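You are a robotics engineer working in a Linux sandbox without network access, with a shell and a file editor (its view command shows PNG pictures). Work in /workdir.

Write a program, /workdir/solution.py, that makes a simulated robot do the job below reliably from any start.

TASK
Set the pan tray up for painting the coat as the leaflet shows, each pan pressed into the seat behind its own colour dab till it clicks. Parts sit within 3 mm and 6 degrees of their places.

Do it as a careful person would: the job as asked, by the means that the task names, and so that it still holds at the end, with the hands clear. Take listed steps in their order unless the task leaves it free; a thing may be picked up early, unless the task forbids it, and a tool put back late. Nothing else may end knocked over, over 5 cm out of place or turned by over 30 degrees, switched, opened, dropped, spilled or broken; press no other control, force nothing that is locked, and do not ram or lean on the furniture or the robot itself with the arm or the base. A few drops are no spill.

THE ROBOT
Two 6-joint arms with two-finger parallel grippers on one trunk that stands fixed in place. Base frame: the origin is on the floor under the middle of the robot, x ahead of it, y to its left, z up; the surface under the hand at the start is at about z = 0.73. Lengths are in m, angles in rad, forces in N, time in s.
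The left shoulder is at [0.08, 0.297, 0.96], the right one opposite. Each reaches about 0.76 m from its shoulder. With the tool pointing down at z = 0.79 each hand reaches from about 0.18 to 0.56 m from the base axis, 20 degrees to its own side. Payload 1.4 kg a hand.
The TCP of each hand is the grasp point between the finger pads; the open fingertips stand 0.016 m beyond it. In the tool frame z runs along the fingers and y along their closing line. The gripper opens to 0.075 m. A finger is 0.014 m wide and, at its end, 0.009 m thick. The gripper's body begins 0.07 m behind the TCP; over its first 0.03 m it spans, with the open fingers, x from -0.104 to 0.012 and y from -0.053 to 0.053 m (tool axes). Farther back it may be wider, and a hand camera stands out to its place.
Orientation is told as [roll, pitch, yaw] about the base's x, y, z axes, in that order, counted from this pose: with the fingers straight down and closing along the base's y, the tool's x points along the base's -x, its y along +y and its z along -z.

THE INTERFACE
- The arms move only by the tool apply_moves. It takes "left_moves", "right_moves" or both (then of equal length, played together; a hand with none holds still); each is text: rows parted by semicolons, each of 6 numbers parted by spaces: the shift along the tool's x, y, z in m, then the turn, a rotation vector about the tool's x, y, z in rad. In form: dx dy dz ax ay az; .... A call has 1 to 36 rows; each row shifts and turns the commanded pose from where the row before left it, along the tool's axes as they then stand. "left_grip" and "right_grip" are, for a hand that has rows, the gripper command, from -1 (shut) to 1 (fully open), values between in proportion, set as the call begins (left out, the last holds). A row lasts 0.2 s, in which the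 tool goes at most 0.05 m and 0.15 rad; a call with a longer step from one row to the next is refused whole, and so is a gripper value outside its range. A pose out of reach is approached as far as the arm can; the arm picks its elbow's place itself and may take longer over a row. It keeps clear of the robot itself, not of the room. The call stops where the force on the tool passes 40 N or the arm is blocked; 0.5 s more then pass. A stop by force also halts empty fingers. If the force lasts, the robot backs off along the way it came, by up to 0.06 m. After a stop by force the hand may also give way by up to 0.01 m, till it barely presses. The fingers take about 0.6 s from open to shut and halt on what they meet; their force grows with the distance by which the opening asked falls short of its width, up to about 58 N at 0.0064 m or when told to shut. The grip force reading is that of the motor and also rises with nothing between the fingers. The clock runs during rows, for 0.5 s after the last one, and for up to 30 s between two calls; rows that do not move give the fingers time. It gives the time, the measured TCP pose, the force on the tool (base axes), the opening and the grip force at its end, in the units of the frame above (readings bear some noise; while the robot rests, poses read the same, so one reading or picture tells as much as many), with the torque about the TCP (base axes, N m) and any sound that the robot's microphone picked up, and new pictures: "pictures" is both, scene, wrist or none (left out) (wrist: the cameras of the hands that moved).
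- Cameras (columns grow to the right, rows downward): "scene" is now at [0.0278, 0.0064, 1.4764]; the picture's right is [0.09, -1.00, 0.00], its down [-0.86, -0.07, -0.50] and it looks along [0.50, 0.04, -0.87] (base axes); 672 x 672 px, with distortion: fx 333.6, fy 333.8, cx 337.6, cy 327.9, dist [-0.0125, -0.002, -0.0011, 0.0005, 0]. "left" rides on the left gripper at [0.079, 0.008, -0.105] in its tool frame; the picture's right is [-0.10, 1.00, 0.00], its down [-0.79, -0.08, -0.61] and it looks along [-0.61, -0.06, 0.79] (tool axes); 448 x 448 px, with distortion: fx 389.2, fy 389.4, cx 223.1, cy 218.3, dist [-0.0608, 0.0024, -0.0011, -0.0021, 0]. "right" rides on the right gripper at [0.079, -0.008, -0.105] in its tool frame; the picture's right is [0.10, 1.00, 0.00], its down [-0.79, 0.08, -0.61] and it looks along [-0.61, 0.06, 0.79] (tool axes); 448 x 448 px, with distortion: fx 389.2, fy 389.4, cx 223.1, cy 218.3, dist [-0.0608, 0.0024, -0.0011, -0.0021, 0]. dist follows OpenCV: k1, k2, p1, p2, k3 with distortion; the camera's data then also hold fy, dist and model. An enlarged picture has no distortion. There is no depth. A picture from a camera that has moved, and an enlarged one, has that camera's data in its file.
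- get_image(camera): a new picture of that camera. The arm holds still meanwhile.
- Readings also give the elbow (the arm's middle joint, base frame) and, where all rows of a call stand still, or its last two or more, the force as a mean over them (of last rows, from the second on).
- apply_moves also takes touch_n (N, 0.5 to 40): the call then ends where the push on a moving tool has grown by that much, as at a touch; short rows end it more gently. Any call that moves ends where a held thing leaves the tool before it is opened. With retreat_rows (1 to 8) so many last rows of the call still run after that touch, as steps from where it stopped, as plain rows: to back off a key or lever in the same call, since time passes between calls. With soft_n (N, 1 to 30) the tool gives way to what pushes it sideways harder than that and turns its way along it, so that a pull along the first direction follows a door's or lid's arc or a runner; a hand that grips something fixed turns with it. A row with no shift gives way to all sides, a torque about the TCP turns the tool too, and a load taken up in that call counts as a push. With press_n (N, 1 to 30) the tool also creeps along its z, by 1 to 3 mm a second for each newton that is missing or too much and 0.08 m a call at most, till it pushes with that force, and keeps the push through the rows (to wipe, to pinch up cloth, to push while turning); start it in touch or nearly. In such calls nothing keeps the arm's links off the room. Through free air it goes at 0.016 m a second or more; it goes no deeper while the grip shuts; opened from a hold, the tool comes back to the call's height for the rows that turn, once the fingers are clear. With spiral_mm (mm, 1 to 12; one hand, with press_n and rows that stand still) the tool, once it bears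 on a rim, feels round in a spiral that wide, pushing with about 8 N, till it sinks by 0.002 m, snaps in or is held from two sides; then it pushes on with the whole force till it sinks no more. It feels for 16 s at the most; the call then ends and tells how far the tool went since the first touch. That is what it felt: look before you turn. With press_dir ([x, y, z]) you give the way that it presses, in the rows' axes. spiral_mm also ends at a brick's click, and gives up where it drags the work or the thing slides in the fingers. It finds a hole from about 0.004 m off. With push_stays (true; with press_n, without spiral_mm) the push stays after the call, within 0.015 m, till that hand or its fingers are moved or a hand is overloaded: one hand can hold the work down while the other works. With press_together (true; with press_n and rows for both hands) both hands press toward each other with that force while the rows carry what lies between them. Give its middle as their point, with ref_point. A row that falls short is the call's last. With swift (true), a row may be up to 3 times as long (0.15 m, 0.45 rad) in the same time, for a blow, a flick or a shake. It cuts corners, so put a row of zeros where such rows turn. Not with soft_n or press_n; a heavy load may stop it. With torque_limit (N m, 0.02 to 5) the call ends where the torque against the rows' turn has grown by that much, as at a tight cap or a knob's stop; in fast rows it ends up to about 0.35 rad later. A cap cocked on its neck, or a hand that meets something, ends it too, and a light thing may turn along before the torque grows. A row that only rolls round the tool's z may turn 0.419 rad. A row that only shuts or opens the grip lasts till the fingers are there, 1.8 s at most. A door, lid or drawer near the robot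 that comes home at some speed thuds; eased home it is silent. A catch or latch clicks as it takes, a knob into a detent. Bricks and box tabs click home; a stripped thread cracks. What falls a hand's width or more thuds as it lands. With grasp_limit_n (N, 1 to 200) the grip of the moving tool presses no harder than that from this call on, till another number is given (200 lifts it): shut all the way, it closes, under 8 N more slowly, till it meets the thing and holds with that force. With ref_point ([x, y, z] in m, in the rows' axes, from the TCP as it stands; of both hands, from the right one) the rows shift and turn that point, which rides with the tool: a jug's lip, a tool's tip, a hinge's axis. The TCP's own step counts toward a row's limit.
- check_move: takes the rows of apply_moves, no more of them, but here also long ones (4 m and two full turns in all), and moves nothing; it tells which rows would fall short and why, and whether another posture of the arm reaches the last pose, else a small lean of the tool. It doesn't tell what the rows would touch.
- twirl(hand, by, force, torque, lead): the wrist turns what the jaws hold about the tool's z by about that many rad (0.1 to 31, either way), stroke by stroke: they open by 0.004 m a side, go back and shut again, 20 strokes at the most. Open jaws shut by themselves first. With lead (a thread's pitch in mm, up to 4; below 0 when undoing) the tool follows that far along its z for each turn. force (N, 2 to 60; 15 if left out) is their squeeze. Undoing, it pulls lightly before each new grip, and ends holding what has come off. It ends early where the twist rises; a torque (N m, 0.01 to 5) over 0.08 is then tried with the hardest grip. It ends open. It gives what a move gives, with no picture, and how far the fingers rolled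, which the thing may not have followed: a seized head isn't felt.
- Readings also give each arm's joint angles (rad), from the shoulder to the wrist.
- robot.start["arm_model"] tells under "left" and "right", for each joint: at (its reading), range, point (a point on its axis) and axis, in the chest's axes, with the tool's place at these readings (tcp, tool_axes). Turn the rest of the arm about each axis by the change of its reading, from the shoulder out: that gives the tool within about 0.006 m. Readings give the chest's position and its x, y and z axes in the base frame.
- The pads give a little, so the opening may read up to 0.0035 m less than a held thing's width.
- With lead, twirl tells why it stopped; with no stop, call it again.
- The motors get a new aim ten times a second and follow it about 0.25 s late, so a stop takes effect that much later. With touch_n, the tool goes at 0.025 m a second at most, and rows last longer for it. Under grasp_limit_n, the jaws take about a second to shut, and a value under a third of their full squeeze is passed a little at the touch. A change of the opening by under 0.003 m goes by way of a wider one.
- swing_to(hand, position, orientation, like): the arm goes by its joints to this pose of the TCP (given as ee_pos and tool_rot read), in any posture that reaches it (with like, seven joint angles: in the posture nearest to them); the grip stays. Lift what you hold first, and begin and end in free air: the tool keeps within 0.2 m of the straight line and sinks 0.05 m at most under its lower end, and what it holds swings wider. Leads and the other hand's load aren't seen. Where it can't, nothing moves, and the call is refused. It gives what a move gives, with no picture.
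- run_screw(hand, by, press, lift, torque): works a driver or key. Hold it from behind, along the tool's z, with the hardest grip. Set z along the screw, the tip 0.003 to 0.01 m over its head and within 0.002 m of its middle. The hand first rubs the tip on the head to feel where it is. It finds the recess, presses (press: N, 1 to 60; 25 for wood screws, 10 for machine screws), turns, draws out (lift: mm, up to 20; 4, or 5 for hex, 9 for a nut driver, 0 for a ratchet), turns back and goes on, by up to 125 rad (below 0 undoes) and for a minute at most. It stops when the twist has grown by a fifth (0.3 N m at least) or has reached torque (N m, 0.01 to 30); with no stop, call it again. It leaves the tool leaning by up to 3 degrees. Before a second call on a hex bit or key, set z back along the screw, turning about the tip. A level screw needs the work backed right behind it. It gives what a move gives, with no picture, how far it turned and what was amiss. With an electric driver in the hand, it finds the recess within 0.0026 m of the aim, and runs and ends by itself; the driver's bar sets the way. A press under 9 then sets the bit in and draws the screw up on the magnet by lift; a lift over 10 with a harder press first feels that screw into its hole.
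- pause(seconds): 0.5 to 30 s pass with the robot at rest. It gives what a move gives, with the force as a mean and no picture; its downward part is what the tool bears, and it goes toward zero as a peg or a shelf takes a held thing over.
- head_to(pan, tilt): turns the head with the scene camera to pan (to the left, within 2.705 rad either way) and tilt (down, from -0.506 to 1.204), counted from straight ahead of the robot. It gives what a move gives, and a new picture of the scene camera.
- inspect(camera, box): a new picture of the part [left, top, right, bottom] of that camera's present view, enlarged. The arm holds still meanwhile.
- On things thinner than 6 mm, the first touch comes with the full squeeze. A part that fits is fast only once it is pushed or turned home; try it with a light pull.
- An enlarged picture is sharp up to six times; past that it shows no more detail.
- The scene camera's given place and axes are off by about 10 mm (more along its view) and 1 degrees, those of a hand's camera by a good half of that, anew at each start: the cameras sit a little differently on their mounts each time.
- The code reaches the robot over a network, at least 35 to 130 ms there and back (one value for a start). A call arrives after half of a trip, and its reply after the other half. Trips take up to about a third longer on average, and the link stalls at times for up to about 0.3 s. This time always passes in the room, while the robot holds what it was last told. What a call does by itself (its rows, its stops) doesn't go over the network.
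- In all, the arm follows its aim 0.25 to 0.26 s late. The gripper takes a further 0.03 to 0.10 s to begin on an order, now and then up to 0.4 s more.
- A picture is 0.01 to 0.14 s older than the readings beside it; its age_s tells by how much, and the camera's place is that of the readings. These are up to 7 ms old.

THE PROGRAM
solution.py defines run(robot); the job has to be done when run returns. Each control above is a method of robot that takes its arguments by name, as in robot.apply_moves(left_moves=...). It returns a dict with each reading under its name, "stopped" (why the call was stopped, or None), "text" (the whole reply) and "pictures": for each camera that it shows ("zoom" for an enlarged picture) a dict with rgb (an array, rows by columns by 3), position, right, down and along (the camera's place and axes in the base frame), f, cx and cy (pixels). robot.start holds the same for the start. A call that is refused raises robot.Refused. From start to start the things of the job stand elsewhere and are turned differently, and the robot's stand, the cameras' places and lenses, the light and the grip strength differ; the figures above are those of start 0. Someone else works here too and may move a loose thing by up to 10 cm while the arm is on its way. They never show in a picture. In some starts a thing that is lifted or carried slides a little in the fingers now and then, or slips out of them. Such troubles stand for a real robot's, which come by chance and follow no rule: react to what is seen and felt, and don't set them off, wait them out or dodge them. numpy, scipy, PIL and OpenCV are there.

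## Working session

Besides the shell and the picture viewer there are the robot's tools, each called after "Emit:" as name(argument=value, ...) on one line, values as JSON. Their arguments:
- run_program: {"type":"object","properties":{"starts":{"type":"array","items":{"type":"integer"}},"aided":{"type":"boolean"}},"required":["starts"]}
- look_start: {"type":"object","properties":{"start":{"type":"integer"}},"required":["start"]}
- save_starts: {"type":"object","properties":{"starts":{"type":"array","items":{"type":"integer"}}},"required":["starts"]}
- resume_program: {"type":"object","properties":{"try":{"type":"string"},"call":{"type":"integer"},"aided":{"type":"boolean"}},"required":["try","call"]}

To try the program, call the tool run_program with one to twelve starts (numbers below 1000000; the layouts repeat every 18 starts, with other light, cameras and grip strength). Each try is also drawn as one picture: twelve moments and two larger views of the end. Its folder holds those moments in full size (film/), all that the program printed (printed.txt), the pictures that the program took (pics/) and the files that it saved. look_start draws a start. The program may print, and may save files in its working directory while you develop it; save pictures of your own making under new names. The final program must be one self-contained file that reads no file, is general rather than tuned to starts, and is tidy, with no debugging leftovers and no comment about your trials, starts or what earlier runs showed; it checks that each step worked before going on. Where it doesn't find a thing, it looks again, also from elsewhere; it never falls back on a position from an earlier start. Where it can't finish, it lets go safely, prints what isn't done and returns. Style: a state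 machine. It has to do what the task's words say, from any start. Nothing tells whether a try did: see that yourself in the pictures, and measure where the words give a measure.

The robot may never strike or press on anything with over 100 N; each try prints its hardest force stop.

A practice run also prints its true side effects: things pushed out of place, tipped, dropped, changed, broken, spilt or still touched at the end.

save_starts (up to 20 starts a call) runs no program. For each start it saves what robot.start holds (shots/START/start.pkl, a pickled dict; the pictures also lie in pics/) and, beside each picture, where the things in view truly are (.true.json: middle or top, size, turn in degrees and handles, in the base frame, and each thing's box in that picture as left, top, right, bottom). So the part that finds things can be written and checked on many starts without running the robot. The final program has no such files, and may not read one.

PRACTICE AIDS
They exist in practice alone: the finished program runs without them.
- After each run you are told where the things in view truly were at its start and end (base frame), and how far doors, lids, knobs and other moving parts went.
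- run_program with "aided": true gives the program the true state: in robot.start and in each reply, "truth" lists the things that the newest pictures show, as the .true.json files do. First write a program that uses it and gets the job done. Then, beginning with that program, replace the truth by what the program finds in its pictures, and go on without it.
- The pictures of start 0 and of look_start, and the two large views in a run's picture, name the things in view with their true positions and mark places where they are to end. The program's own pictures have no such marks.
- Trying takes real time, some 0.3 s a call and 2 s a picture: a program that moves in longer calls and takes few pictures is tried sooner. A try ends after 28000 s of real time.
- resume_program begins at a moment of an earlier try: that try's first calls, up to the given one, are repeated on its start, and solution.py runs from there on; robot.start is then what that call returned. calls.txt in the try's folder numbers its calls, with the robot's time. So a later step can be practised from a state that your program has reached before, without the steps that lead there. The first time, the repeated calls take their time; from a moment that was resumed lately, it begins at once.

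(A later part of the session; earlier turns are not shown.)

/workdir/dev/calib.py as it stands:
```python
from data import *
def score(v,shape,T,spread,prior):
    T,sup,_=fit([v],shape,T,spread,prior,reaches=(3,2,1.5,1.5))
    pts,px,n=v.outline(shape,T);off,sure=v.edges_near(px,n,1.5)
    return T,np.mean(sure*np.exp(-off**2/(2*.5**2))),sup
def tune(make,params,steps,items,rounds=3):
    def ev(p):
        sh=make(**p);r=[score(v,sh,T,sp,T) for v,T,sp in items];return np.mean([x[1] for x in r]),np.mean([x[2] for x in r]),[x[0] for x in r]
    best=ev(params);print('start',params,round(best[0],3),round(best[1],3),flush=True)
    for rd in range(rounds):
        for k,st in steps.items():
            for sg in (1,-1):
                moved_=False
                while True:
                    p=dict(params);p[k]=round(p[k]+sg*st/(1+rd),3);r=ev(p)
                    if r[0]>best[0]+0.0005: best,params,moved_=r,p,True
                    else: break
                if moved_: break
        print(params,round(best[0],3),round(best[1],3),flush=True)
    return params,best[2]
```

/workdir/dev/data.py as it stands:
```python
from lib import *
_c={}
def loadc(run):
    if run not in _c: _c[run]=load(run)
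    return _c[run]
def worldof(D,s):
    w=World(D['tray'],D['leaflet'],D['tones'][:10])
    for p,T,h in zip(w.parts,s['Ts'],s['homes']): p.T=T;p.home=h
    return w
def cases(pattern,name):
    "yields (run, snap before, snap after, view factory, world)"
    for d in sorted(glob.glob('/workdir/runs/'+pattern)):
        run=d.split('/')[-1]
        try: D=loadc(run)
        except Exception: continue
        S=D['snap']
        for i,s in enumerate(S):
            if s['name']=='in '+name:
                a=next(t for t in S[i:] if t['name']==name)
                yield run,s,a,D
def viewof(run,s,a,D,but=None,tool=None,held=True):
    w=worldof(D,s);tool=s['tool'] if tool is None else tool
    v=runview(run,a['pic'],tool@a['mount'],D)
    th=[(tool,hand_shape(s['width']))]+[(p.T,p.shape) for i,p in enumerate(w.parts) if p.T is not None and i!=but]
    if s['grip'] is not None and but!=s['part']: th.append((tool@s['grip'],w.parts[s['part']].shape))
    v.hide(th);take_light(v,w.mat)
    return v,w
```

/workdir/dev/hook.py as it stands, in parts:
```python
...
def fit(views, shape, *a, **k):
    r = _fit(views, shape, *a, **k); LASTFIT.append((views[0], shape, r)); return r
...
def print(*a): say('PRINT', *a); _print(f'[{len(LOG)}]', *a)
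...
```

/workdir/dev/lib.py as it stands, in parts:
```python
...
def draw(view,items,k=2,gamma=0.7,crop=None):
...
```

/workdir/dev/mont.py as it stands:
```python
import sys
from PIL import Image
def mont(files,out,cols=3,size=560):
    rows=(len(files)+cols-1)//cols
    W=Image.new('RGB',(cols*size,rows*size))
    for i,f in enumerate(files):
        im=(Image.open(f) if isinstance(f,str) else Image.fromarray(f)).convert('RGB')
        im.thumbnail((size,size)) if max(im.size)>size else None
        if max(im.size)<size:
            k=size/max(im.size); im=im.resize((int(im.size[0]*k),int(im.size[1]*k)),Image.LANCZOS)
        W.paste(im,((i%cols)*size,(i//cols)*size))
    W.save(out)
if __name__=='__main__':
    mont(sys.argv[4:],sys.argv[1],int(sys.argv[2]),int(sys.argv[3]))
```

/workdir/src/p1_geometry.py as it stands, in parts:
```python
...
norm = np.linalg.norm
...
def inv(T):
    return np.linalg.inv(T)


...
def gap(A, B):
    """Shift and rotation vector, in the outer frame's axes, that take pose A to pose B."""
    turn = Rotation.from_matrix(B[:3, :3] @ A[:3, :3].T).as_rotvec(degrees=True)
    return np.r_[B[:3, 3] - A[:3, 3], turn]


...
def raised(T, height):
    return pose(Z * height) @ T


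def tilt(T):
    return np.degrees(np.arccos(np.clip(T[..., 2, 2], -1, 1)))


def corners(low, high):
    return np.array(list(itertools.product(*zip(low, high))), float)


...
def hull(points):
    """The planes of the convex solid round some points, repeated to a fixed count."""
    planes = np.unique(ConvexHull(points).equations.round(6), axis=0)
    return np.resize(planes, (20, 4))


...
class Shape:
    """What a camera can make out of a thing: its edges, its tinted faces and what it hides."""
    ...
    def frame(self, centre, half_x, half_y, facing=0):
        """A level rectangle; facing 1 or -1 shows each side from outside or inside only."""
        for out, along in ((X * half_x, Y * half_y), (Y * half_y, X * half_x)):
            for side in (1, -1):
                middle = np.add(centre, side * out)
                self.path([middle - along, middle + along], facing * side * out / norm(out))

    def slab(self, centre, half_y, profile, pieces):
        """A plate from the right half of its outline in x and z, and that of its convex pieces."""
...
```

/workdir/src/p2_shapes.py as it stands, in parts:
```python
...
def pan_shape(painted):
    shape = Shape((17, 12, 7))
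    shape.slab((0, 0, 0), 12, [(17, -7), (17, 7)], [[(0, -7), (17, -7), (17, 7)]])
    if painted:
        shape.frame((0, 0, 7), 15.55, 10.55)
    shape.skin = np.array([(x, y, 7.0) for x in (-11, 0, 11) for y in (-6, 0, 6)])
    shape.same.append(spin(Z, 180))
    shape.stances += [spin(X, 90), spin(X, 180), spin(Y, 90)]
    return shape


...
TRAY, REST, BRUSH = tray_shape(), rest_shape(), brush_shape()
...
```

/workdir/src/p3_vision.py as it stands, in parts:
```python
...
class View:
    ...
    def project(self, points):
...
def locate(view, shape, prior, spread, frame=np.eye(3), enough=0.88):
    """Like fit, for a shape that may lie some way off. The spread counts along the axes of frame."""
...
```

View /tmp/a.png

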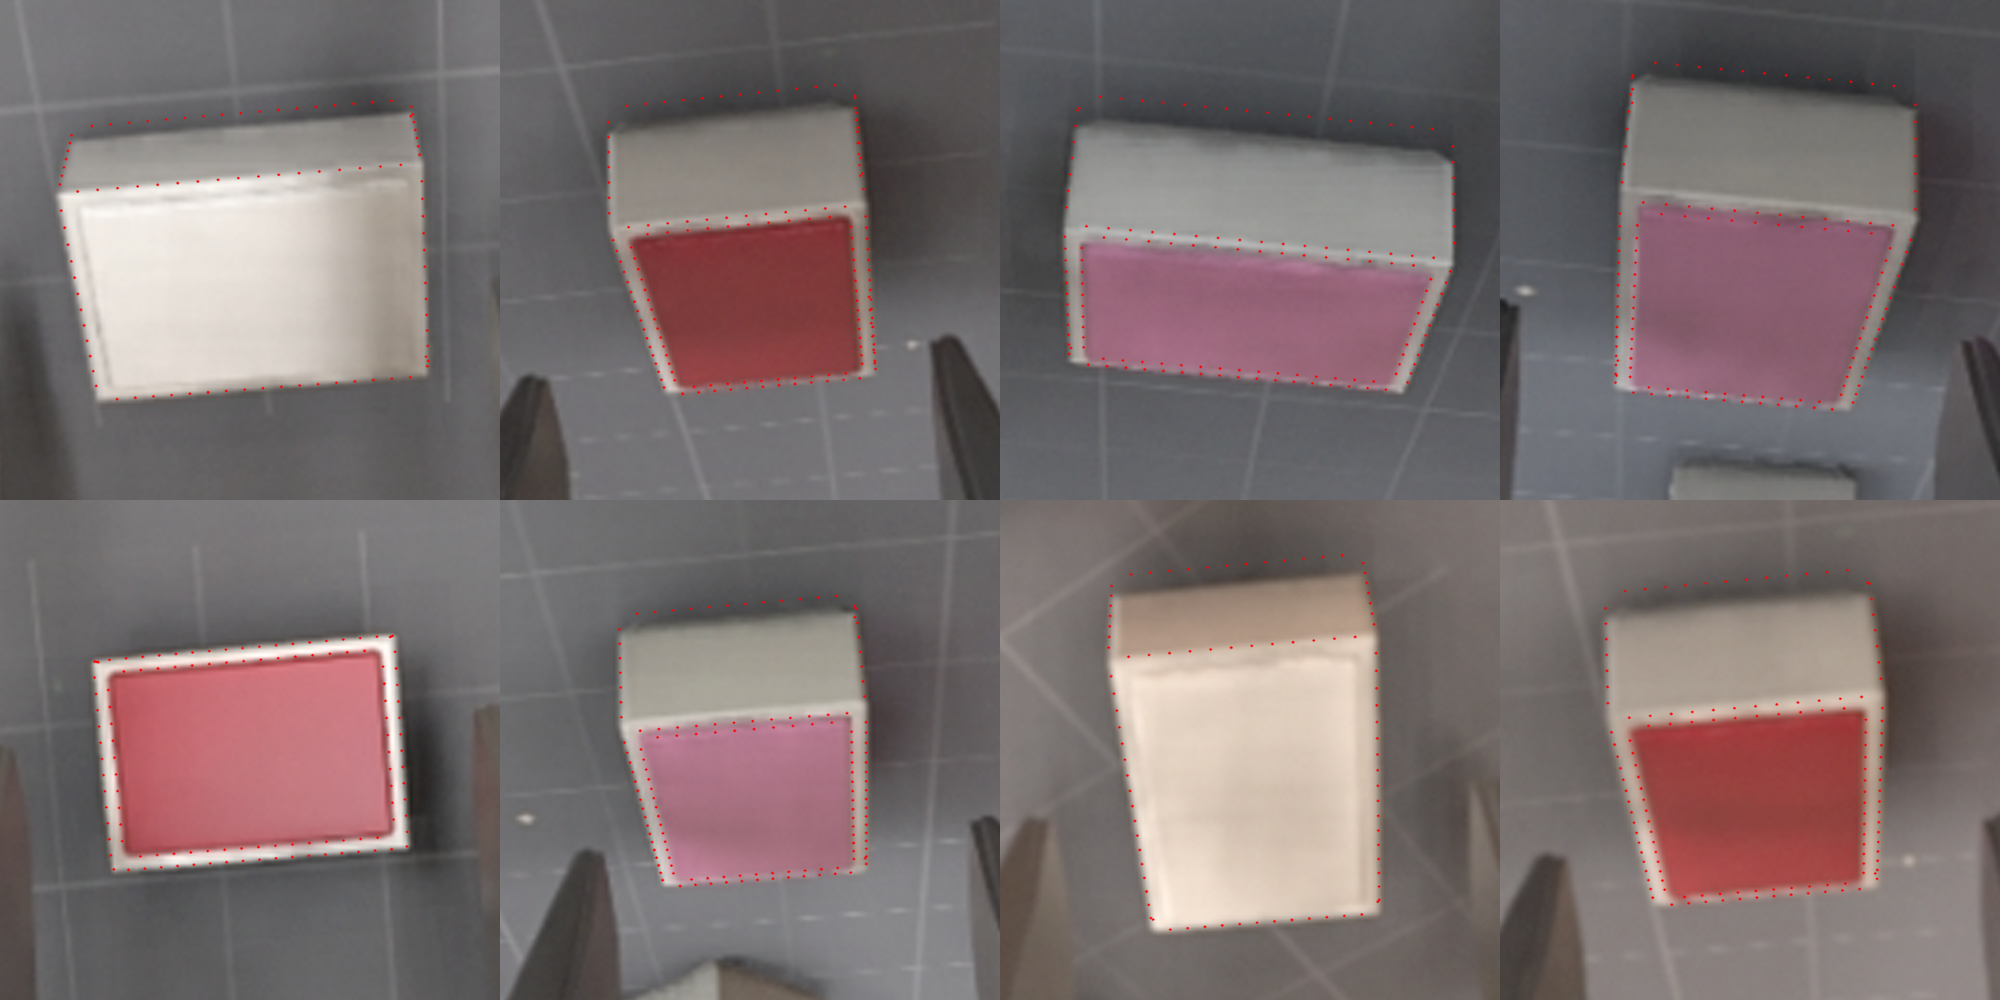

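```bash
cd /workdir/dev; cat > t15.py <<'E'
from calib import *
mode=sys.argv[1];items=[];n=0
ok=(lambda k:0<k<10) if mode=='pan' else (lambda k:k==13)
for run,s,a,D in cases('01[45]*','spot'):
    k=s['part']
    if ok(k) and a['Ts'][k] is not None and a['Ts'][k][2,3]<753:
        n+=1
        if mode=='pan' and n%5: continue
        v,w=viewof(run,a,a,D,but=k);items.append((v,w.parts[k].T,(2,2,2,1,1,2)))
if mode=='pan':
  for run,s,a,D in cases('015*','check'):
    k=s['part']
    if ok(k) and a['homes'][k]:
        n+=1
        if n%3: continue
        v,w=viewof(run,a,a,D,but=k);v.seated=True;p=w.parts[k];v.blocks.append((inv(v.camera)@raised(w.tray,3),TRAY));items.append((v,p.goal,(.2,.2,.05,.1,.1,.4)))
else:
  for run,s,a,D in cases('01[45]*','feel'):
    k=s['part']
    if ok(k) and a['grip'] is not None:
        n+=1
        if n%2: continue
        v,w=viewof(run,s,a,D,but=k);items.append((v,s['tool']@a['grip'],(1,1,1,1,1,1)))
print(len(items))
if mode=='pan':
    def make(hx=17,hy=12,top=7,c=1.5,px=15.55,py=10.55,pz=0,h=.5):
        s=Shape((17,12,7));s.slab((0,0,0),hy,[(hx,c-7),(hx,top)],[[(0,c-7),(hx,c-7),(hx,top)]])
        s.frame((0,0,top+pz),px,py,1);s.frame((0,0,top+pz+h),px,py,-1);s.edges[s.edges[:,6:].any(1),8]=.11;return s
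    p,Ts=tune(make,dict(hx=17,hy=12,top=7,c=2,px=15.55,py=10.55,pz=0,h=.4),dict(c=.4,h=.2,top=.2,pz=.1,px=.08,py=.08,hx=.08,hy=.08),items)
else:
    def make(c=0,d=3.9,L=26.9):
        s=Shape((27,4,12));outer,inner=[(L,11.4),(22.35,11.4),(19.4,7.6),(19.4,3.6)],[(8.6,3.6),(8.6,7.6),(5.75,11.4)]
        s.slab((0,0,0),d,[(L,c-12)]+outer+inner,[[(0,c-12),(L,c-12),(L,3.6)],[(0,3.6)]+inner,[(L,3.6)]+outer]);return s
    for c in (0,1,1.5,2,2.5,3):
        r=[score(v,make(c),T,sp,T) for v,T,sp in items];print(c,np.mean([x[1] for x in r]),np.mean([x[2] for x in r]))
    mont([draw(v,[(make(0),T)],k=4,crop=(*v.project(T[:3,3]),90)) for v,T,_ in items[::len(items)//8]][:8],'/tmp/a.png',4,450)
E
export OMP_NUM_THREADS=1; python3 t15.py rest > /tmp/o1 & python3 t15.py pan; wait; cat /tmp/o1
```

```text
32
start {'hx': 17, 'hy': 12, 'top': 7, 'c': 2, 'px': 15.55, 'py': 10.55, 'pz': 0, 'h': 0.4} 0.755 0.867
{'hx': 17, 'hy': 12, 'top': 7, 'c': 3.2, 'px': 15.55, 'py': 10.55, 'pz': 0, 'h': 0.2} 0.814 0.907
{'hx': 17, 'hy': 12, 'top': 7, 'c': 3.4, 'px': 15.55, 'py': 10.55, 'pz': 0.1, 'h': 0.1} 0.817 0.91
{'hx': 17, 'hy': 11.973, 'top': 7, 'c': 3.4, 'px': 15.55, 'py': 10.55, 'pz': 0.1, 'h': 0.033} 0.819 0.911
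42
0 0.6149864814560759 0.7328896697971781
1 0.6176171072116636 0.7318651677763721
1.5 0.6114357170497658 0.7274761599068994
2 0.6101203174914938 0.72768812422841
2.5 0.6084764377376296 0.7252994936255028
3 0.609927359974934 0.7269343690426903
```

View /tmp/a.png

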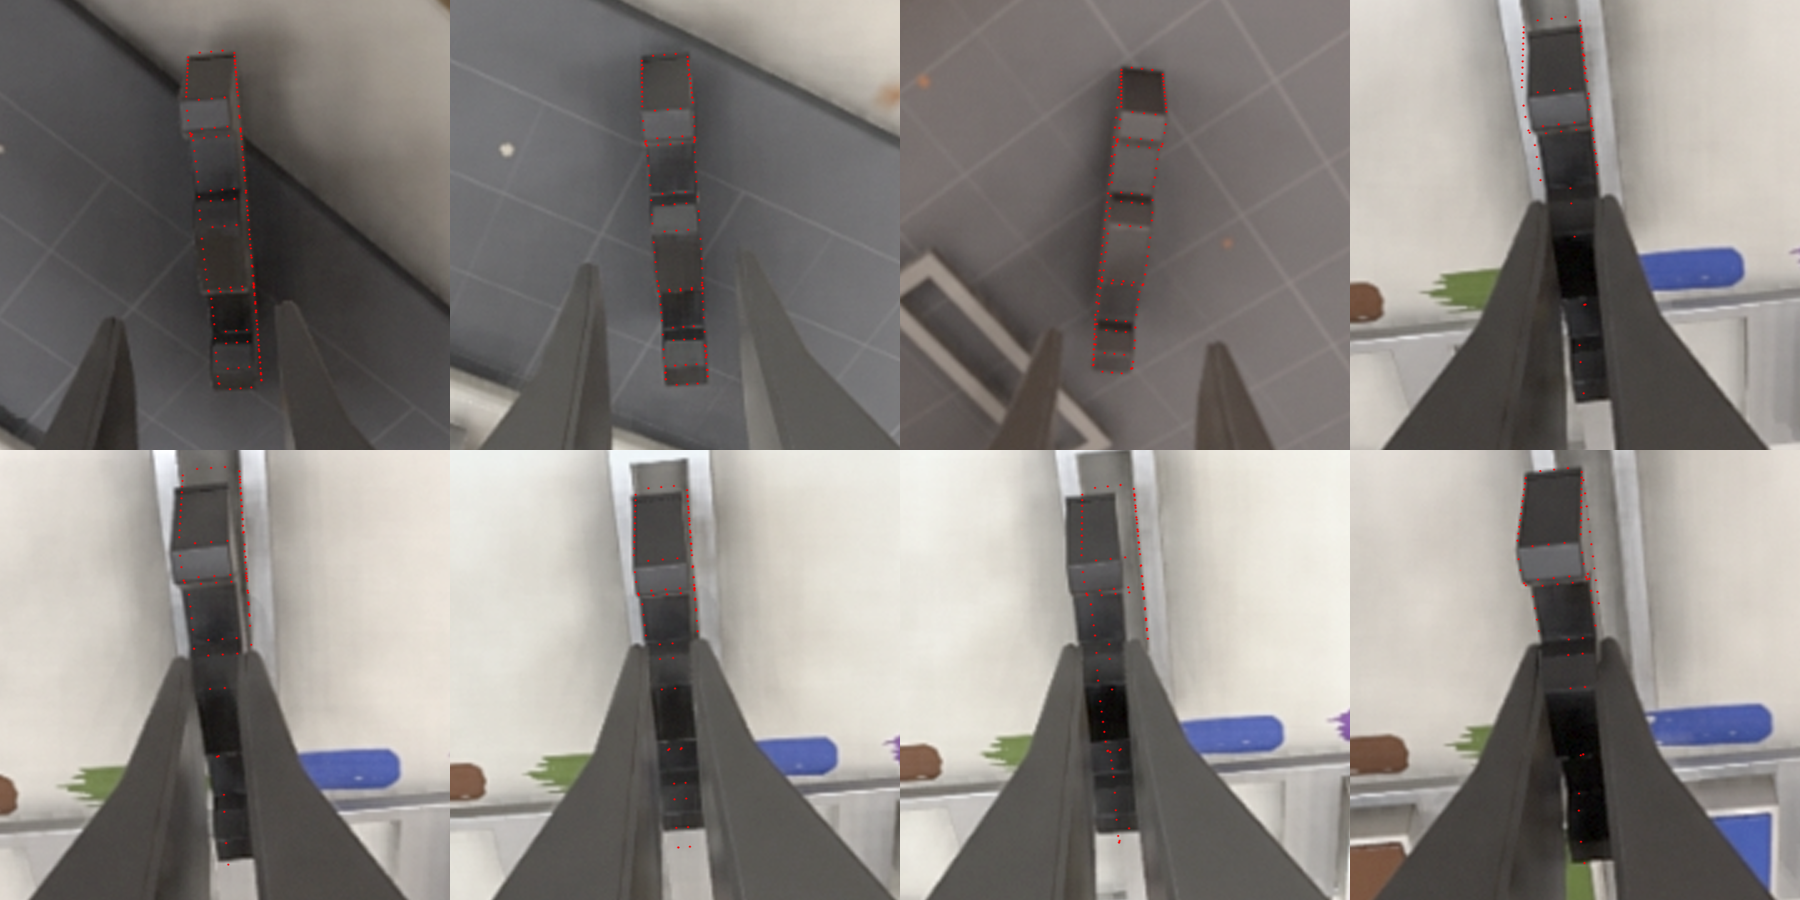

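```bash
cd /workdir/dev; python3 - <<'E'
s=open('t15.py').read()
a=s.index("    def make(hx");b=s.index("else:\n    def make(c=0")
s=s[:a]+'''    def make(c=1.5,i=1.5,z=-7,pz=.1):
        s=Shape((17,12,7));s.slab((0,0,0),12,[(17,c-7),(17,7)],[]);s.frame((0,0,z),17-i,12-i)
        s.solids=[hull(np.r_[corners((-17,-12,c-7),(17,12,7)),corners((i-17,i-12,z),(17-i,12-i,z+.1))])]
        s.frame((0,0,7+pz),15.55,10.55);return s
    ang=[np.degrees(np.arccos((lambda d:d[2]/norm(d))(v.camera[:3,3]-T[:3,3]))) for v,T,_ in items]
    for lo,hi in ((0,30),(30,42),(42,52),(52,90)):
        it=[x for x,a in zip(items,ang) if lo<=a<hi and not hasattr(x[0],'seated')]
        if it: print(lo,hi,len(it),[(c,round(np.mean([score(v,make(c,9),T,sp,T)[1] for v,T,sp in it]),3)) for c in (1.5,2,2.5,3,3.5,4)])
    p,Ts=tune(make,dict(c=3.4,i=2,z=-7,pz=.1),dict(c=.4,i=.3,pz=.1),[x for x in items if not hasattr(x[0],'seated')],2)
'''+s[b:]
s=s.replace("n%5","n%2")
open('t15.py','w').write(s)
E
export OMP_NUM_THREADS=1; python3 t15.py pan
```

```text
65
0 30 20 [(1.5, np.float64(0.851)), (2, np.float64(0.857)), (2.5, np.float64(0.892)), (3, np.float64(0.917)), (3.5, np.float64(0.916)), (4, np.float64(0.89))]
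30 42 22 [(1.5, np.float64(0.837)), (2, np.float64(0.828)), (2.5, np.float64(0.84)), (3, np.float64(0.885)), (3.5, np.float64(0.895)), (4, np.float64(0.854))]
42 52 10 [(1.5, np.float64(0.848)), (2, np.float64(0.85)), (2.5, np.float64(0.854)), (3, np.float64(0.881)), (3.5, np.float64(0.857)), (4, np.float64(0.832))]
52 90 2 [(1.5, np.float64(0.85)), (2, np.float64(0.901)), (2.5, np.float64(0.867)), (3, np.float64(0.838)), (3.5, np.float64(0.835)), (4, np.float64(0.853))]
start {'c': 3.4, 'i': 2, 'z': -7, 'pz': 0.1} 0.874 0.94
{'c': 3.0, 'i': 2.9, 'z': -7, 'pz': 0.1} 0.892 0.954
{'c': 3.2, 'i': 3.05, 'z': -7, 'pz': 0.1} 0.897 0.954
```

```bash
cd /workdir; python3 - <<'E'
p='src/p2_shapes.py';s=open(p).read()
old=s[s.index("    shape.slab((0, 0, 0), 12, [(17, -7)"):s.index("    shape.skin = np.array([(x, y, 7.0)")]
s=s.replace(old,'''    shape.slab((0, 0, 0), 12, [(17, -3.85), (17, 7)], [])
    shape.frame((0, 0, -7), 14, 9)
    shape.solids = [hull(np.r_[corners((-17, -12, -3.85), (17, 12, 7)), corners((-14, -9, -7), (14, 9, 7))])]
    if painted:
        shape.frame((0, 0, 7.1), 15.55, 10.55)
''');open(p,'w').write(s)
E
cd dev; cat > t13.py <<'E'
from data import *
last=None;W=float(sys.argv[2])
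for run,s,a,D in cases(sys.argv[1],'feel'):
    k=s['part']
    if a['grip'] is None: continue
    key=(run,k,s['leg']['cost'],round(s['leg']['start'][0,3],2))
    if key!=last:
        print();print(run[9:],k,a['pic'],'lean',round(180-tilt(s['tool'])),end=' ');G=s['grip'];last=key;n=0
    n+=1
    if n>4: continue
    s=dict(s,width=s['width']+W)
    v,w=viewof(run,s,a,D,but=k);p=w.parts[k];held=s['tool']@G;R=s['tool'][:3,:3]
    sp=(.7,.7,.7,1,1,1) if n==1 else (.7,.1,.7,.15,1,.15)
    if k>13: sp=(1.5,.7 if n==1 else .1,.1,.3,.3,1 if n==1 else .15)
    T,sup,sd=fit([v],p.look,held,sp,frame=R)
    T2,sup2,_=locate(v,p.look,held,(3,.3,3,.3,4,.3),frame=R) if sup<.8 else (T,0,0)
    g=gap(G,inv(s['tool'])@T);g2=gap(G,inv(s['tool'])@T2)
    print(f'|{sup*100:.0f} {g[0]:.1f} {g[2]:.1f} r{g[4]:.0f}'+(f' ({sup2*100:.0f} {g2[0]:.1f} {g2[2]:.1f} r{g2[4]:.0f})' if sup2>sup+.08 else ''),end='')
    G=inv(s['tool'])@T
E
export OMP_NUM_THREADS=1; python3 t13.py '015_start[08]' 3 > /tmp/o1 & python3 t13.py '015_start*6' 3; wait; cat /tmp/o1
```

```text
16 0 21 lean 10 |100 -0.5 -0.7 r-0|82 -0.3 -0.1 r1|87 0.0 0.0 r0
16 1 44 lean 20 |90 -0.2 -0.5 r-1|80 -0.2 -0.2 r-1|84 0.4 0.4 r1|85 -0.0 0.1 r1
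16 2 102 lean 20 |81 0.1 0.2 r-0|79 0.2 0.3 r1|81 0.5 0.1 r-1
16 3 125 lean 30 |86 -0.6 -0.1 r-0|77 -0.2 0.2 r2|79 -0.0 0.2 r0
16 4 154 lean 29 |85 0.1 0.4 r1|73 0.0 0.1 r1|69 -0.0 -0.0 r-0|74 -0.0 -0.0 r-0
16 4 348 lean 30 |54 0.5 -0.0 r-1 (69 2.8 -2.1 r-2)|65 0.1 0.2 r-0 (74 0.4 0.4 r-2)|62 0.3 0.4 r2 (74 1.5 -0.1 r1)
16 5 372 lean 1 |100 -0.0 0.2 r0|82 -0.1 0.2 r0|86 -0.1 -0.0 r-1
16 6 399 lean 0 |96 -0.4 -0.4 r-0|92 -0.1 0.1 r-0|91 -0.1 0.1 r-0
16 7 429 lean 10 |91 -0.7 -0.4 r-1|74 0.1 0.5 r1|79 -0.1 0.3 r2|78 -0.1 0.2 r1
16 7 677 lean 10 |98 0.3 0.0 r-1|85 0.1 0.4 r2|88 -0.0 0.2 r1
16 8 701 lean 21 |81 0.3 0.1 r0|80 0.3 -0.3 r-0|80 0.1 -0.2 r0
16 9 732 lean 20 |84 -0.0 -0.6 r-2|73 -0.4 -0.0 r0|86 -0.2 0.3 r0
16 10 757 lean 1 |78 -0.4 0.4 r-0|86 -0.2 0.3 r-0|85 -0.0 0.0 r-0|80 -0.1 0.1 r-0
16 11 788 lean 1 |55 -0.6 -0.3 r-1 (78 -1.6 -1.0 r-1)|73 -0.1 -1.0 r-0 (82 -0.5 -0.1 r-0)|75 -0.1 0.3 r0|69 -0.1 0.1 r-0
16 12 822 lean 7 |74 1.2 -0.4 r-0|79 -0.0 -0.0 r-0|77 -0.2 0.4 r-1|77 -0.1 -0.1 r-1
16 13 859 lean 9 |82 -0.5 -0.5 r-0|82 -0.0 -0.1 r1|80 0.1 -0.2 r0|83 0.1 -0.1 r0
16 14 911 lean 0 |81 -0.2 0.0 r-0|97 0.1 0.0 r-0|97 -0.1 0.0 r-0|96 -0.0 0.0 r-0
16 15 943 lean 1 |96 -0.1 -0.0 r0|95 -0.0 0.0 r-0|96 -0.0 0.0 r-0|96 0.1 0.0 r-0
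6 0 22 lean 20 |65 0.2 -0.5 r-2 (99 1.5 -1.9 r-3)|92 -0.1 0.1 r-0|85 0.2 -0.1 r-0
6 1 47 lean 20 |89 -0.6 -0.5 r-1|83 0.3 0.1 r0|87 -0.2 -0.2 r-1
6 2 74 lean 20 |84 -0.9 -0.5 r0|72 -0.1 -0.2 r0|77 -0.0 0.1 r0|80 -0.2 0.1 r0
6 3 123 lean 30 |99 0.3 0.2 r0|92 0.1 -0.0 r0|92 -0.0 -0.0 r-0|97 0.0 -0.0 r0
6 4 170 lean 30 |80 0.5 -0.1 r-1|73 -0.2 -0.1 r0|77 0.2 0.1 r0
6 5 203 lean 10 |99 -0.5 -0.5 r-1|85 0.0 0.6 r2|86 -0.1 0.2 r0
6 6 229 lean 0 |98 -0.7 -0.5 r-0|84 0.0 -0.0 r-0|92 -0.0 0.0 r-0|89 -0.1 0.1 r-0
6 6 481 lean 1 |98 -1.1 -0.3 r-0|87 -0.2 0.2 r-0|91 -0.1 0.2 r-0
6 7 510 lean 0 |99 -0.2 -0.2 r-0|88 -0.1 -0.0 r-0|93 0.0 -0.0 r-0
6 8 537 lean 19 |49 -0.8 -1.0 r0 (85 -1.5 -3.2 r-2)|67 -0.8 -0.7 r-0 (84 -0.6 -2.2 r-3)|76 -0.8 -0.7 r-1|79 -0.2 -0.1 r1
6 8 725 lean 20 |86 0.3 0.2 r0|81 0.2 -0.2 r-0|81 0.0 0.1 r0|78 0.1 -0.1 r0
0 0 21 lean 0 |97 -0.4 0.2 r-1|41 0.1 0.2 r-0 (96 -0.2 3.6 r-0)|62 0.0 0.1 r0 (84 -0.9 4.2 r-1)|69 0.8 0.5 r0 (89 -0.7 3.6 r-1)
0 1 65 lean 10 |92 -0.0 -0.5 r-1|72 0.2 0.1 r1|73 -0.0 0.0 r0
0 2 92 lean 20 |83 -0.9 -0.6 r-1|79 0.1 0.6 r1|80 -0.1 0.2 r0|76 -0.1 0.0 r0
0 2 311 lean 19 |88 -0.1 -0.1 r-1|88 0.1 0.4 r0|87 -0.1 0.3 r0
0 3 334 lean 21 |82 -0.3 0.3 r1|85 -0.1 0.1 r-0|86 0.0 0.2 r0|80 -0.1 0.0 r0
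0 4 417 lean 20 |91 0.2 -0.3 r-1|68 0.8 1.0 r1 (84 1.4 1.7 r1)|77 0.0 0.4 r1|81 -0.2 0.2 r-0
0 5 496 lean 1 |99 0.5 0.2 r-0|87 -0.0 0.1 r0|91 -0.0 -0.0 r0|91 -0.1 0.0 r-0
0 6 541 lean 1 |56 0.3 0.1 r-0 (98 -0.4 -0.9 r2)|53 0.2 -0.3 r-0 (90 -0.7 -0.8 r2)|55 0.2 -0.2 r0 (93 -0.9 -0.5 r2)|61 0.0 -0.1 r0 (92 -1.3 -0.1 r2)
0 6 779 lean 1 |98 -0.8 -0.6 r-0|86 -0.0 0.2 r1|95 -0.0 0.0 r-1
0 7 804 lean 0 |99 -0.1 -0.1 r-0|88 -0.1 0.1 r-0|91 0.0 -0.0 r-0
0 8 830 lean 1 |96 -0.6 -0.9 r2|87 0.1 -0.3 r0|88 0.1 -0.0 r0|92 -0.2 0.1 r0
0 8 1072 lean 1 |97 0.7 -0.1 r-1|93 -0.0 -0.0 r-0|94 -0.0 0.0 r-0
0 9 1099 lean 10 |72 0.7 0.9 r2 (87 2.8 -0.2 r2)|45 0.2 0.7 r0 (78 2.4 1.0 r-1)|77 1.2 0.6 r0
0 10 1138 lean 38 |81 -0.8 -0.1 r1|71 -0.0 0.3 r1|80 -0.2 -0.1 r-1
0 10 1172 lean 39 |76 -0.1 0.6 r1|67 -0.0 0.2 r0|82 -0.3 0.0 r-1
0 10 1209 lean 39 |82 -0.6 0.5 r1|65 -0.1 0.4 r1|79 -0.3 0.0 r-1
0 10 1243 lean 49 |56 -0.0 -0.5 r0 (82 1.7 -4.7 r-2)|60 -0.6 -0.9 r0 (73 0.6 -2.6 r-3)|65 -0.1 0.1 r-0 (79 2.0 -2.8 r-2)
0 10 1279 lean 49 |57 0.0 -0.2 r0 (80 2.8 -3.5 r-1)|61 -0.1 0.0 r0 (70 1.2 -1.3 r-2)|64 -0.1 0.3 r-0 (84 2.9 -3.4 r-1)
0 10 1314 lean 49 |76 -0.2 -0.5 r-0|70 0.1 0.1 r-0|71 -0.1 0.1 r-0
0 10 1350 lean 49 |75 -0.5 -0.2 r1|66 0.3 0.1 r-1|77 -0.4 -0.2 r0
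0 10 1384 lean 49 |61 0.2 0.3 r0 (84 2.2 -2.2 r-1)|60 -0.1 0.1 r0 (81 1.8 -2.3 r-1)|62 -0.1 0.2 r0 (80 2.1 -2.7 r-1)
0 10 1421 lean 49 |16 -0.1 -0.1 r-0 (81 -0.7 -4.1 r-2)|23 0.2 0.2 r-0 (75 -1.5 -2.9 r-3)|29 -0.2 -0.1 r0 (76 -1.7 -3.3 r-3)|39 0.6 0.2 r0 (74 -6.2 3.0 r3)
0 11 1477 lean 1 |52 -0.3 -0.1 r0 (75 -1.7 -0.2 r-0)|65 -0.4 -1.0 r-1 (80 -1.3 -0.2 r-0)|77 -0.4 -0.0 r1|74 0.1 0.1 r-0
0 11 1544 lean 2 |77 -1.1 0.8 r-0 (86 -2.0 2.1 r-1)|82 -0.5 0.7 r-0|83 -0.3 0.4 r-0|83 0.1 -0.0 r-0
0 11 1574 lean 2 |76 -0.6 1.0 r-0|84 -0.4 0.6 r-0|85 -0.3 0.3 r-0|82 -0.1 0.1 r-0
0 11 1603 lean 2 |80 -0.7 0.9 r-0|83 -0.4 0.6 r-0|84 -0.2 0.3 r-0|81 -0.1 0.1 r-0
0 12 1632 lean 2 |71 -0.8 -0.8 r-1|67 0.5 -1.0 r0|64 0.0 -0.2 r0|63 -0.4 0.3 r1
0 13 1665 lean 1 |79 0.2 0.2 r-0|84 0.2 -0.1 r0|90 0.0 0.0 r0|78 0.1 -0.1 r0
0 14 1698 lean 1 |81 -1.0 -0.0 r-0|88 0.1 -0.0 r-0|89 0.1 -0.0 r-0|80 0.2 0.0 r-0
0 15 1735 lean 1 |84 1.6 -0.0 r0|90 -0.0 0.0 r-0|93 -0.2 0.0 r-0|90 0.6 0.0 r-0
0 15 1770 lean 1 |85 -0.6 -0.0 r-0|82 -0.2 0.0 r-0|86 -0.1 0.0 r-0|81 -0.1 -0.0 r-0
8 0 19 lean 10 |98 -1.7 -0.7 r-0|73 -0.4 -0.0 r1 (86 1.3 -2.3 r2)|82 0.0 0.1 r0|71 0.3 -0.1 r-1 (89 0.9 1.0 r-12)
8 1 63 lean 20 |84 -0.6 0.2 r0|81 0.1 -0.1 r-1|79 0.2 0.5 r-1 (92 -0.4 0.7 r-4)
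8 1 96 lean 20 |89 0.0 -0.5 r-1|84 0.1 0.4 r1|76 0.0 0.0 r0
8 2 122 lean 19 |76 0.3 0.2 r-1 (88 1.6 -0.8 r-4)|76 0.4 0.3 r1|74 0.5 -0.1 r-1
8 3 149 lean 30 |75 0.4 0.4 r0|76 -0.1 0.0 r1|69 -0.1 0.1 r0
8 4 176 lean 29 |74 -0.5 -0.7 r1|71 0.3 -0.2 r1|74 -0.1 -0.2 r-0
8 5 207 lean 1 |100 0.1 0.0 r-0|58 -0.5 0.2 r1 (89 -0.2 2.8 r0)|62 -0.2 0.8 r1 (90 0.1 3.0 r-0)
8 6 238 lean 1 |89 0.3 -0.2 r-0|76 0.0 -0.1 r-0|87 -0.1 0.1 r-0
8 7 265 lean 10 |90 -0.7 -0.3 r-0|80 -0.2 0.2 r-0|78 0.0 0.1 r-0|85 -0.0 0.1 r-0
8 7 507 lean 10 |81 0.2 0.5 r-1|80 -0.3 0.3 r1|81 0.1 0.1 r-1|76 -0.1 0.2 r-0
8 8 593 lean 10 |90 -0.2 -0.1 r-1|81 -0.1 -0.1 r-1|80 -0.0 0.3 r0
8 9 618 lean 20 |78 0.3 0.4 r-1|73 0.3 0.4 r1|62 -0.1 0.2 r0 (77 1.1 -0.7 r-1)
8 10 648 lean 10 |72 -0.3 0.2 r-1|80 -0.3 0.4 r0|82 -0.3 0.4 r-0|76 0.2 -0.1 r0
8 11 679 lean 1 |58 -0.3 -0.4 r-2 (72 -1.5 0.2 r-0)|71 -0.7 0.1 r1|68 -0.2 0.3 r0|58 -0.1 -0.0 r-0
8 12 712 lean 1 |79 0.3 -0.4 r-0|64 0.0 0.4 r0|60 -0.3 0.3 r-0|53 -0.1 0.3 r0
8 13 745 lean 1 |73 -0.2 -0.5 r-0|72 0.5 0.5 r0|72 0.1 0.1 r0|60 0.1 -0.0 r0
8 14 779 lean 0 |66 -0.4 -0.0 r-0|88 0.0 -0.0 r-0|89 0.1 -0.0 r-0|89 0.1 -0.0 r-0
8 15 815 lean 1 |83 -1.5 -0.0 r-0|90 0.0 0.0 r-0|92 -0.1 0.0 r-0|90 0.5 0.0 r-0
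8 15 852 lean 0 |80 -0.6 0.0 r-0|79 -0.1 -0.0 r-0|80 -0.0 0.0 r-0|78 0.0 0.0 r-0
```

```bash
cd /workdir/runs; tr() { awk -v a=$2 -v b=$3 '{n=substr($1,2)+0} n>=a && n<=b' 015_start$1/trace.txt | sed 's/ t[0-9.]*\]/]/' | cut -c1-150; }; tr 0 1116 1141; tr 0 1726 1800;  tr 0 1500 1565|tail -22; cd 015_start0; ls ov_113[5-9]* ov_114[01]* ov_179* ov_178[5-9]* ov_1534* ov_124[0-5]*; python3 ../../dev/mont.py /tmp/a.png 3 600 ov_114[01]*tray* ov_124[4-5]*tray* $(ls ov_17[89]*check*) ov_1534*check* ov_1758*check* ov_179*survey0*
```

```text
[1117]   spot 0.67 d [0. 0. 0. 0. 0. 0.] err [14.6 -8.3 -4.1  0.7  2.6 -1.6]
[1117] PRINT back dipper: it seems to have been moved
[1119]   recover
[1122] survey tray [456.23  32.21] missing [] doubted []
[1122] == back dipper at [ 716. -293.  745.] tilt 0: right c20.0 w38/52 lean 40 slack 7,73 
[1124]   spot 0.70 d [ 5.8  9.8 -0.3  1.   0.5  0. ] err [21.8 -1.3 -3.9  1.8  3.2 -1.5]
[1130]   spot 0.66 d [-3.8  0.7  1.7  0.3  0.2  0. ] err [18.6 -1.6 -2.   2.1  3.4 -1.5]
[1138]   feel 0.84 w 37.2 grip-plan [-1.9  0.2 -0.7 -0.1  0.3  0.1]
[1140]   feel 0.75 w 37.2 grip-plan [-2.   0.4 -0.2  0.2  1.1 -0.1]
[1140]   bearing 0.69 d [0. 0. 0. 0. 0. 0.] off [ 0.4 -2.8 18.7 -0.9  0.2 -0. ]
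[1140]   bearing 0.62 d [0. 0. 0. 0. 0. 0.] off [ 0.4 -2.8 18.7 -0.9  0.2 -0. ]
[1140] PRINT back dipper: the hand's camera does not make out the tray
[1727]   bearing stands 0.77 d [ 0.1  2.1  0.1  0.3 -0.   0.1] 
[1727]   spot 0.96 d [ 0.1  2.1  0.1  0.3 -0.   0.1] err [15.9 -3.8 -1.9  1.8  2.6 -1.5]
[1729]   bearing stands 0.81 d [-0.3 -0.2 -0.1  0.1  0.1 -0.2] 
[1729]   spot 0.95 d [-0.3 -0.2 -0.1  0.1  0.1 -0.2] err [16.  -4.2 -2.   1.8  2.7 -1.6]
[1735]   feel 0.90 w 8.3 grip-plan [0.6 0.5 0.1 0.  0.1 0. ]
[1737]   feel 0.93 w 8.3 grip-plan [1.  0.5 0.1 0.  0.1 0.1]
[1737]   bearing 0.90 d [ 0.3 -0.7  1.4 -0.   0.3  0.1] off [ 1.4  2.3 29.1  0.7  0.  -0. ]
[1740]   feel 0.95 w 8.3 grip-plan [1.5 0.5 0.1 0.  0.1 0.1]
[1740]   bearing 0.88 d [-0.2 -0.2 -0.3  0.  -0.1 -0.1] off [ 0.2 -1.5 10.7 -0.2 -0.  -0.1]
[1752]   sink 12 miss [ 0.7 -0.4 -0.6] lead [ -2.7   2.4 -15.7] Fz 6.6
[1753]   feel 0.94 w 8.3 grip-plan [2.  0.4 0.1 0.  0.1 0.3]
[1753]   bearing 0.84 d [-0.2  0.4  0.3 -0.  -0.2 -0. ] off [ 0.7 -0.5 -0.2 -0.2 -0.  -0.2]
[1754]   pressed: clicked False offers 0
[1758]   bearing 0.88 d [-1.   1.1 -1.1 -0.1  0.   0.2] 
[1758] PRINT yellow brush: it does not sit in its seat
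[1758]   check 0.89 off [-0.1  2.7  0.   0.   0.  -0.3] home False
[1759] == yellow brush at [378.  58. 770.] tilt 10: left c3.0 w10/24 lean 0 slack 41,41 
[1761]   bearing 0.92 d [ 0.3 -2.6  0.5 -0.3 -0.1  0.1] 
[1761]   spot 0.86 d [ 0.3 -2.6  0.5 -0.3 -0.1  0.1] err [ 2.5  1.9 -0.8 -1.3 -0.8  2.1]
[1764]   bearing 0.92 d [-0.9 -0.5  0.5  0.1  0.1 -0.1] 
[1764]   spot 0.87 d [-0.9 -0.5  0.5  0.1  0.1 -0.1] err [ 1.7  1.1 -0.4 -1.1 -0.7  2. ]
[1770]   feel 0.86 w 8.3 grip-plan [-0.4 -0.4 -0.8  0.   0.1 -0.3]
[1772]   feel 0.85 w 8.3 grip-plan [-0.5 -0.4 -0.8  0.   0.1 -0.3]
[1772]   bearing 0.93 d [ 1.3  0.2 -0.2  0.  -0.1  0.2] off [ 2.4  1.3 25.  -0.  -0.   0.1]
[1775]   feel 0.86 w 8.3 grip-plan [-0.5 -0.4 -0.8  0.   0.  -0.2]
[1775]   bearing 0.93 d [-0.4  0.  -0.3  0.3 -0.2 -0.1] off [-0.8  0.5  8.9  0.2  0.   0.1]
[1786]   sink 11 miss [ 0.2 -0.1 -1.4] lead [ -0.4   1.9 -16.5] Fz 8.0
[1787]   feel 0.84 w 8.3 grip-plan [-0.6 -0.4 -0.8  0.   0.  -0.2]
[1787]   bearing 0.88 d [-0.3 -0.2  0.7  0.1  0.  -0.2] off [-0.1 -0.3 -0.7  0.1  0.  -0.2]
[1788]   pressed: clicked False offers 0
[1791]   bearing 0.91 d [ 0.9  1.4 -0.6 -0.2  0.1  0.2] 
[1791]   check 0.85 off [ 0.1  0.2 -0.  -0.  -0.  -0.3] home True
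[1791]   choose
[1794] survey tray [456.23  32.21] missing [] doubted []
[1794]   choose
[1794] PRINT Not done: back dipper is not in its place.
[1794]   finish
[1534] PRINT front dipper: it does not sit in its seat
[1534]   check 0.82 off [ 1.  -0.8  3.1  0.8  0.8  0. ] home False
[1534] == front dipper at [466. -67. 767.] tilt 1: right c1.3 w38/52 lean 1 slack 32,32 
[1536]   bearing 0.83 d [-0.9  1.2  0.1 -0.1  0.1  0.2] 
[1536]   spot 0.83 d [-0.9  1.2  0.1 -0.1  0.1  0.2] err [14.4 -7.  -3.9  0.8  3.2 -1.4]
[1539]   bearing 0.83 d [ 0.2 -0.3  0.5 -0.1  0.  -0.1] 
[1539]   spot 0.78 d [ 0.2 -0.3  0.5 -0.1  0.  -0.1] err [14.6 -7.  -3.4  0.7  3.2 -1.5]
[1544]   feel 0.78 w 36.8 grip-plan [-1.   0.1  1.1  0.3  0.   0. ]
[1546]   feel 0.88 w 36.8 grip-plan [-1.6  0.2  2.   0.4 -0.1  0. ]
[1546]   bearing 0.86 d [ 0.8 -1.6 -0.7  0.1  0.  -0.2] off [ 1.4 -1.6 17.3  0.6  0.1 -0. ]
[1549]   feel 0.90 w 36.8 grip-plan [-2.   0.3  2.5  0.5 -0.3  0. ]
[1549]   bearing 0.86 d [ 0.1  0.2  0.7  0.  -0.   0.1] off [-0.1  0.7 10.6  0.3 -0.1 -0. ]
[1558]   sink 9 miss [ 0.3 -0.1  1.3] lead [ -1.6  -1.3 -16.5] Fz 5.5
[1559]   feel 0.85 w 36.8 grip-plan [-1.9  0.3  2.5  0.4 -0.3  0. ]
[1559]   bearing 0.86 d [-0.6  0.6  0.4 -0.2 -0.1  0.2] off [-0.2  0.4  1.7 -0.2 -0.2  0. ]
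[1560]   pressed: clicked False offers 0
[1563]   bearing 0.84 d [ 0.4 -0.5 -1.3  0.2  0.1 -0.2] 
[1563] PRINT front dipper: it does not sit in its seat
[1563]   check 0.76 off [ 1.2 -0.9  3.5  0.8  0.8  0. ] home False
[1563] == front dipper at [466. -67. 767.] tilt 1: right c1.3 w38/52 lean 1 slack 32,32 
[1565]   bearing 0.83 d [-0.9  1.5  0.2 -0.1 -0.   0.3] 
[1565]   spot 0.82 d [-0.9  1.5  0.2 -0.1 -0.   0.3] err [14.3 -6.8 -4.2  0.7  3.2 -1.4]
ov_1138_feel.jpg
ov_1140_feel.jpg
ov_1140_tray.jpg
ov_1243_feel.jpg
ov_1245_feel.jpg
ov_1245_tray.jpg
ov_1534_check.jpg
ov_1534_tray.jpg
ov_1787_feel.jpg
ov_1787_tray.jpg
ov_1791_check.jpg
ov_1791_tray.jpg
ov_1794_survey0.jpg
ov_1794_survey1.jpg
```

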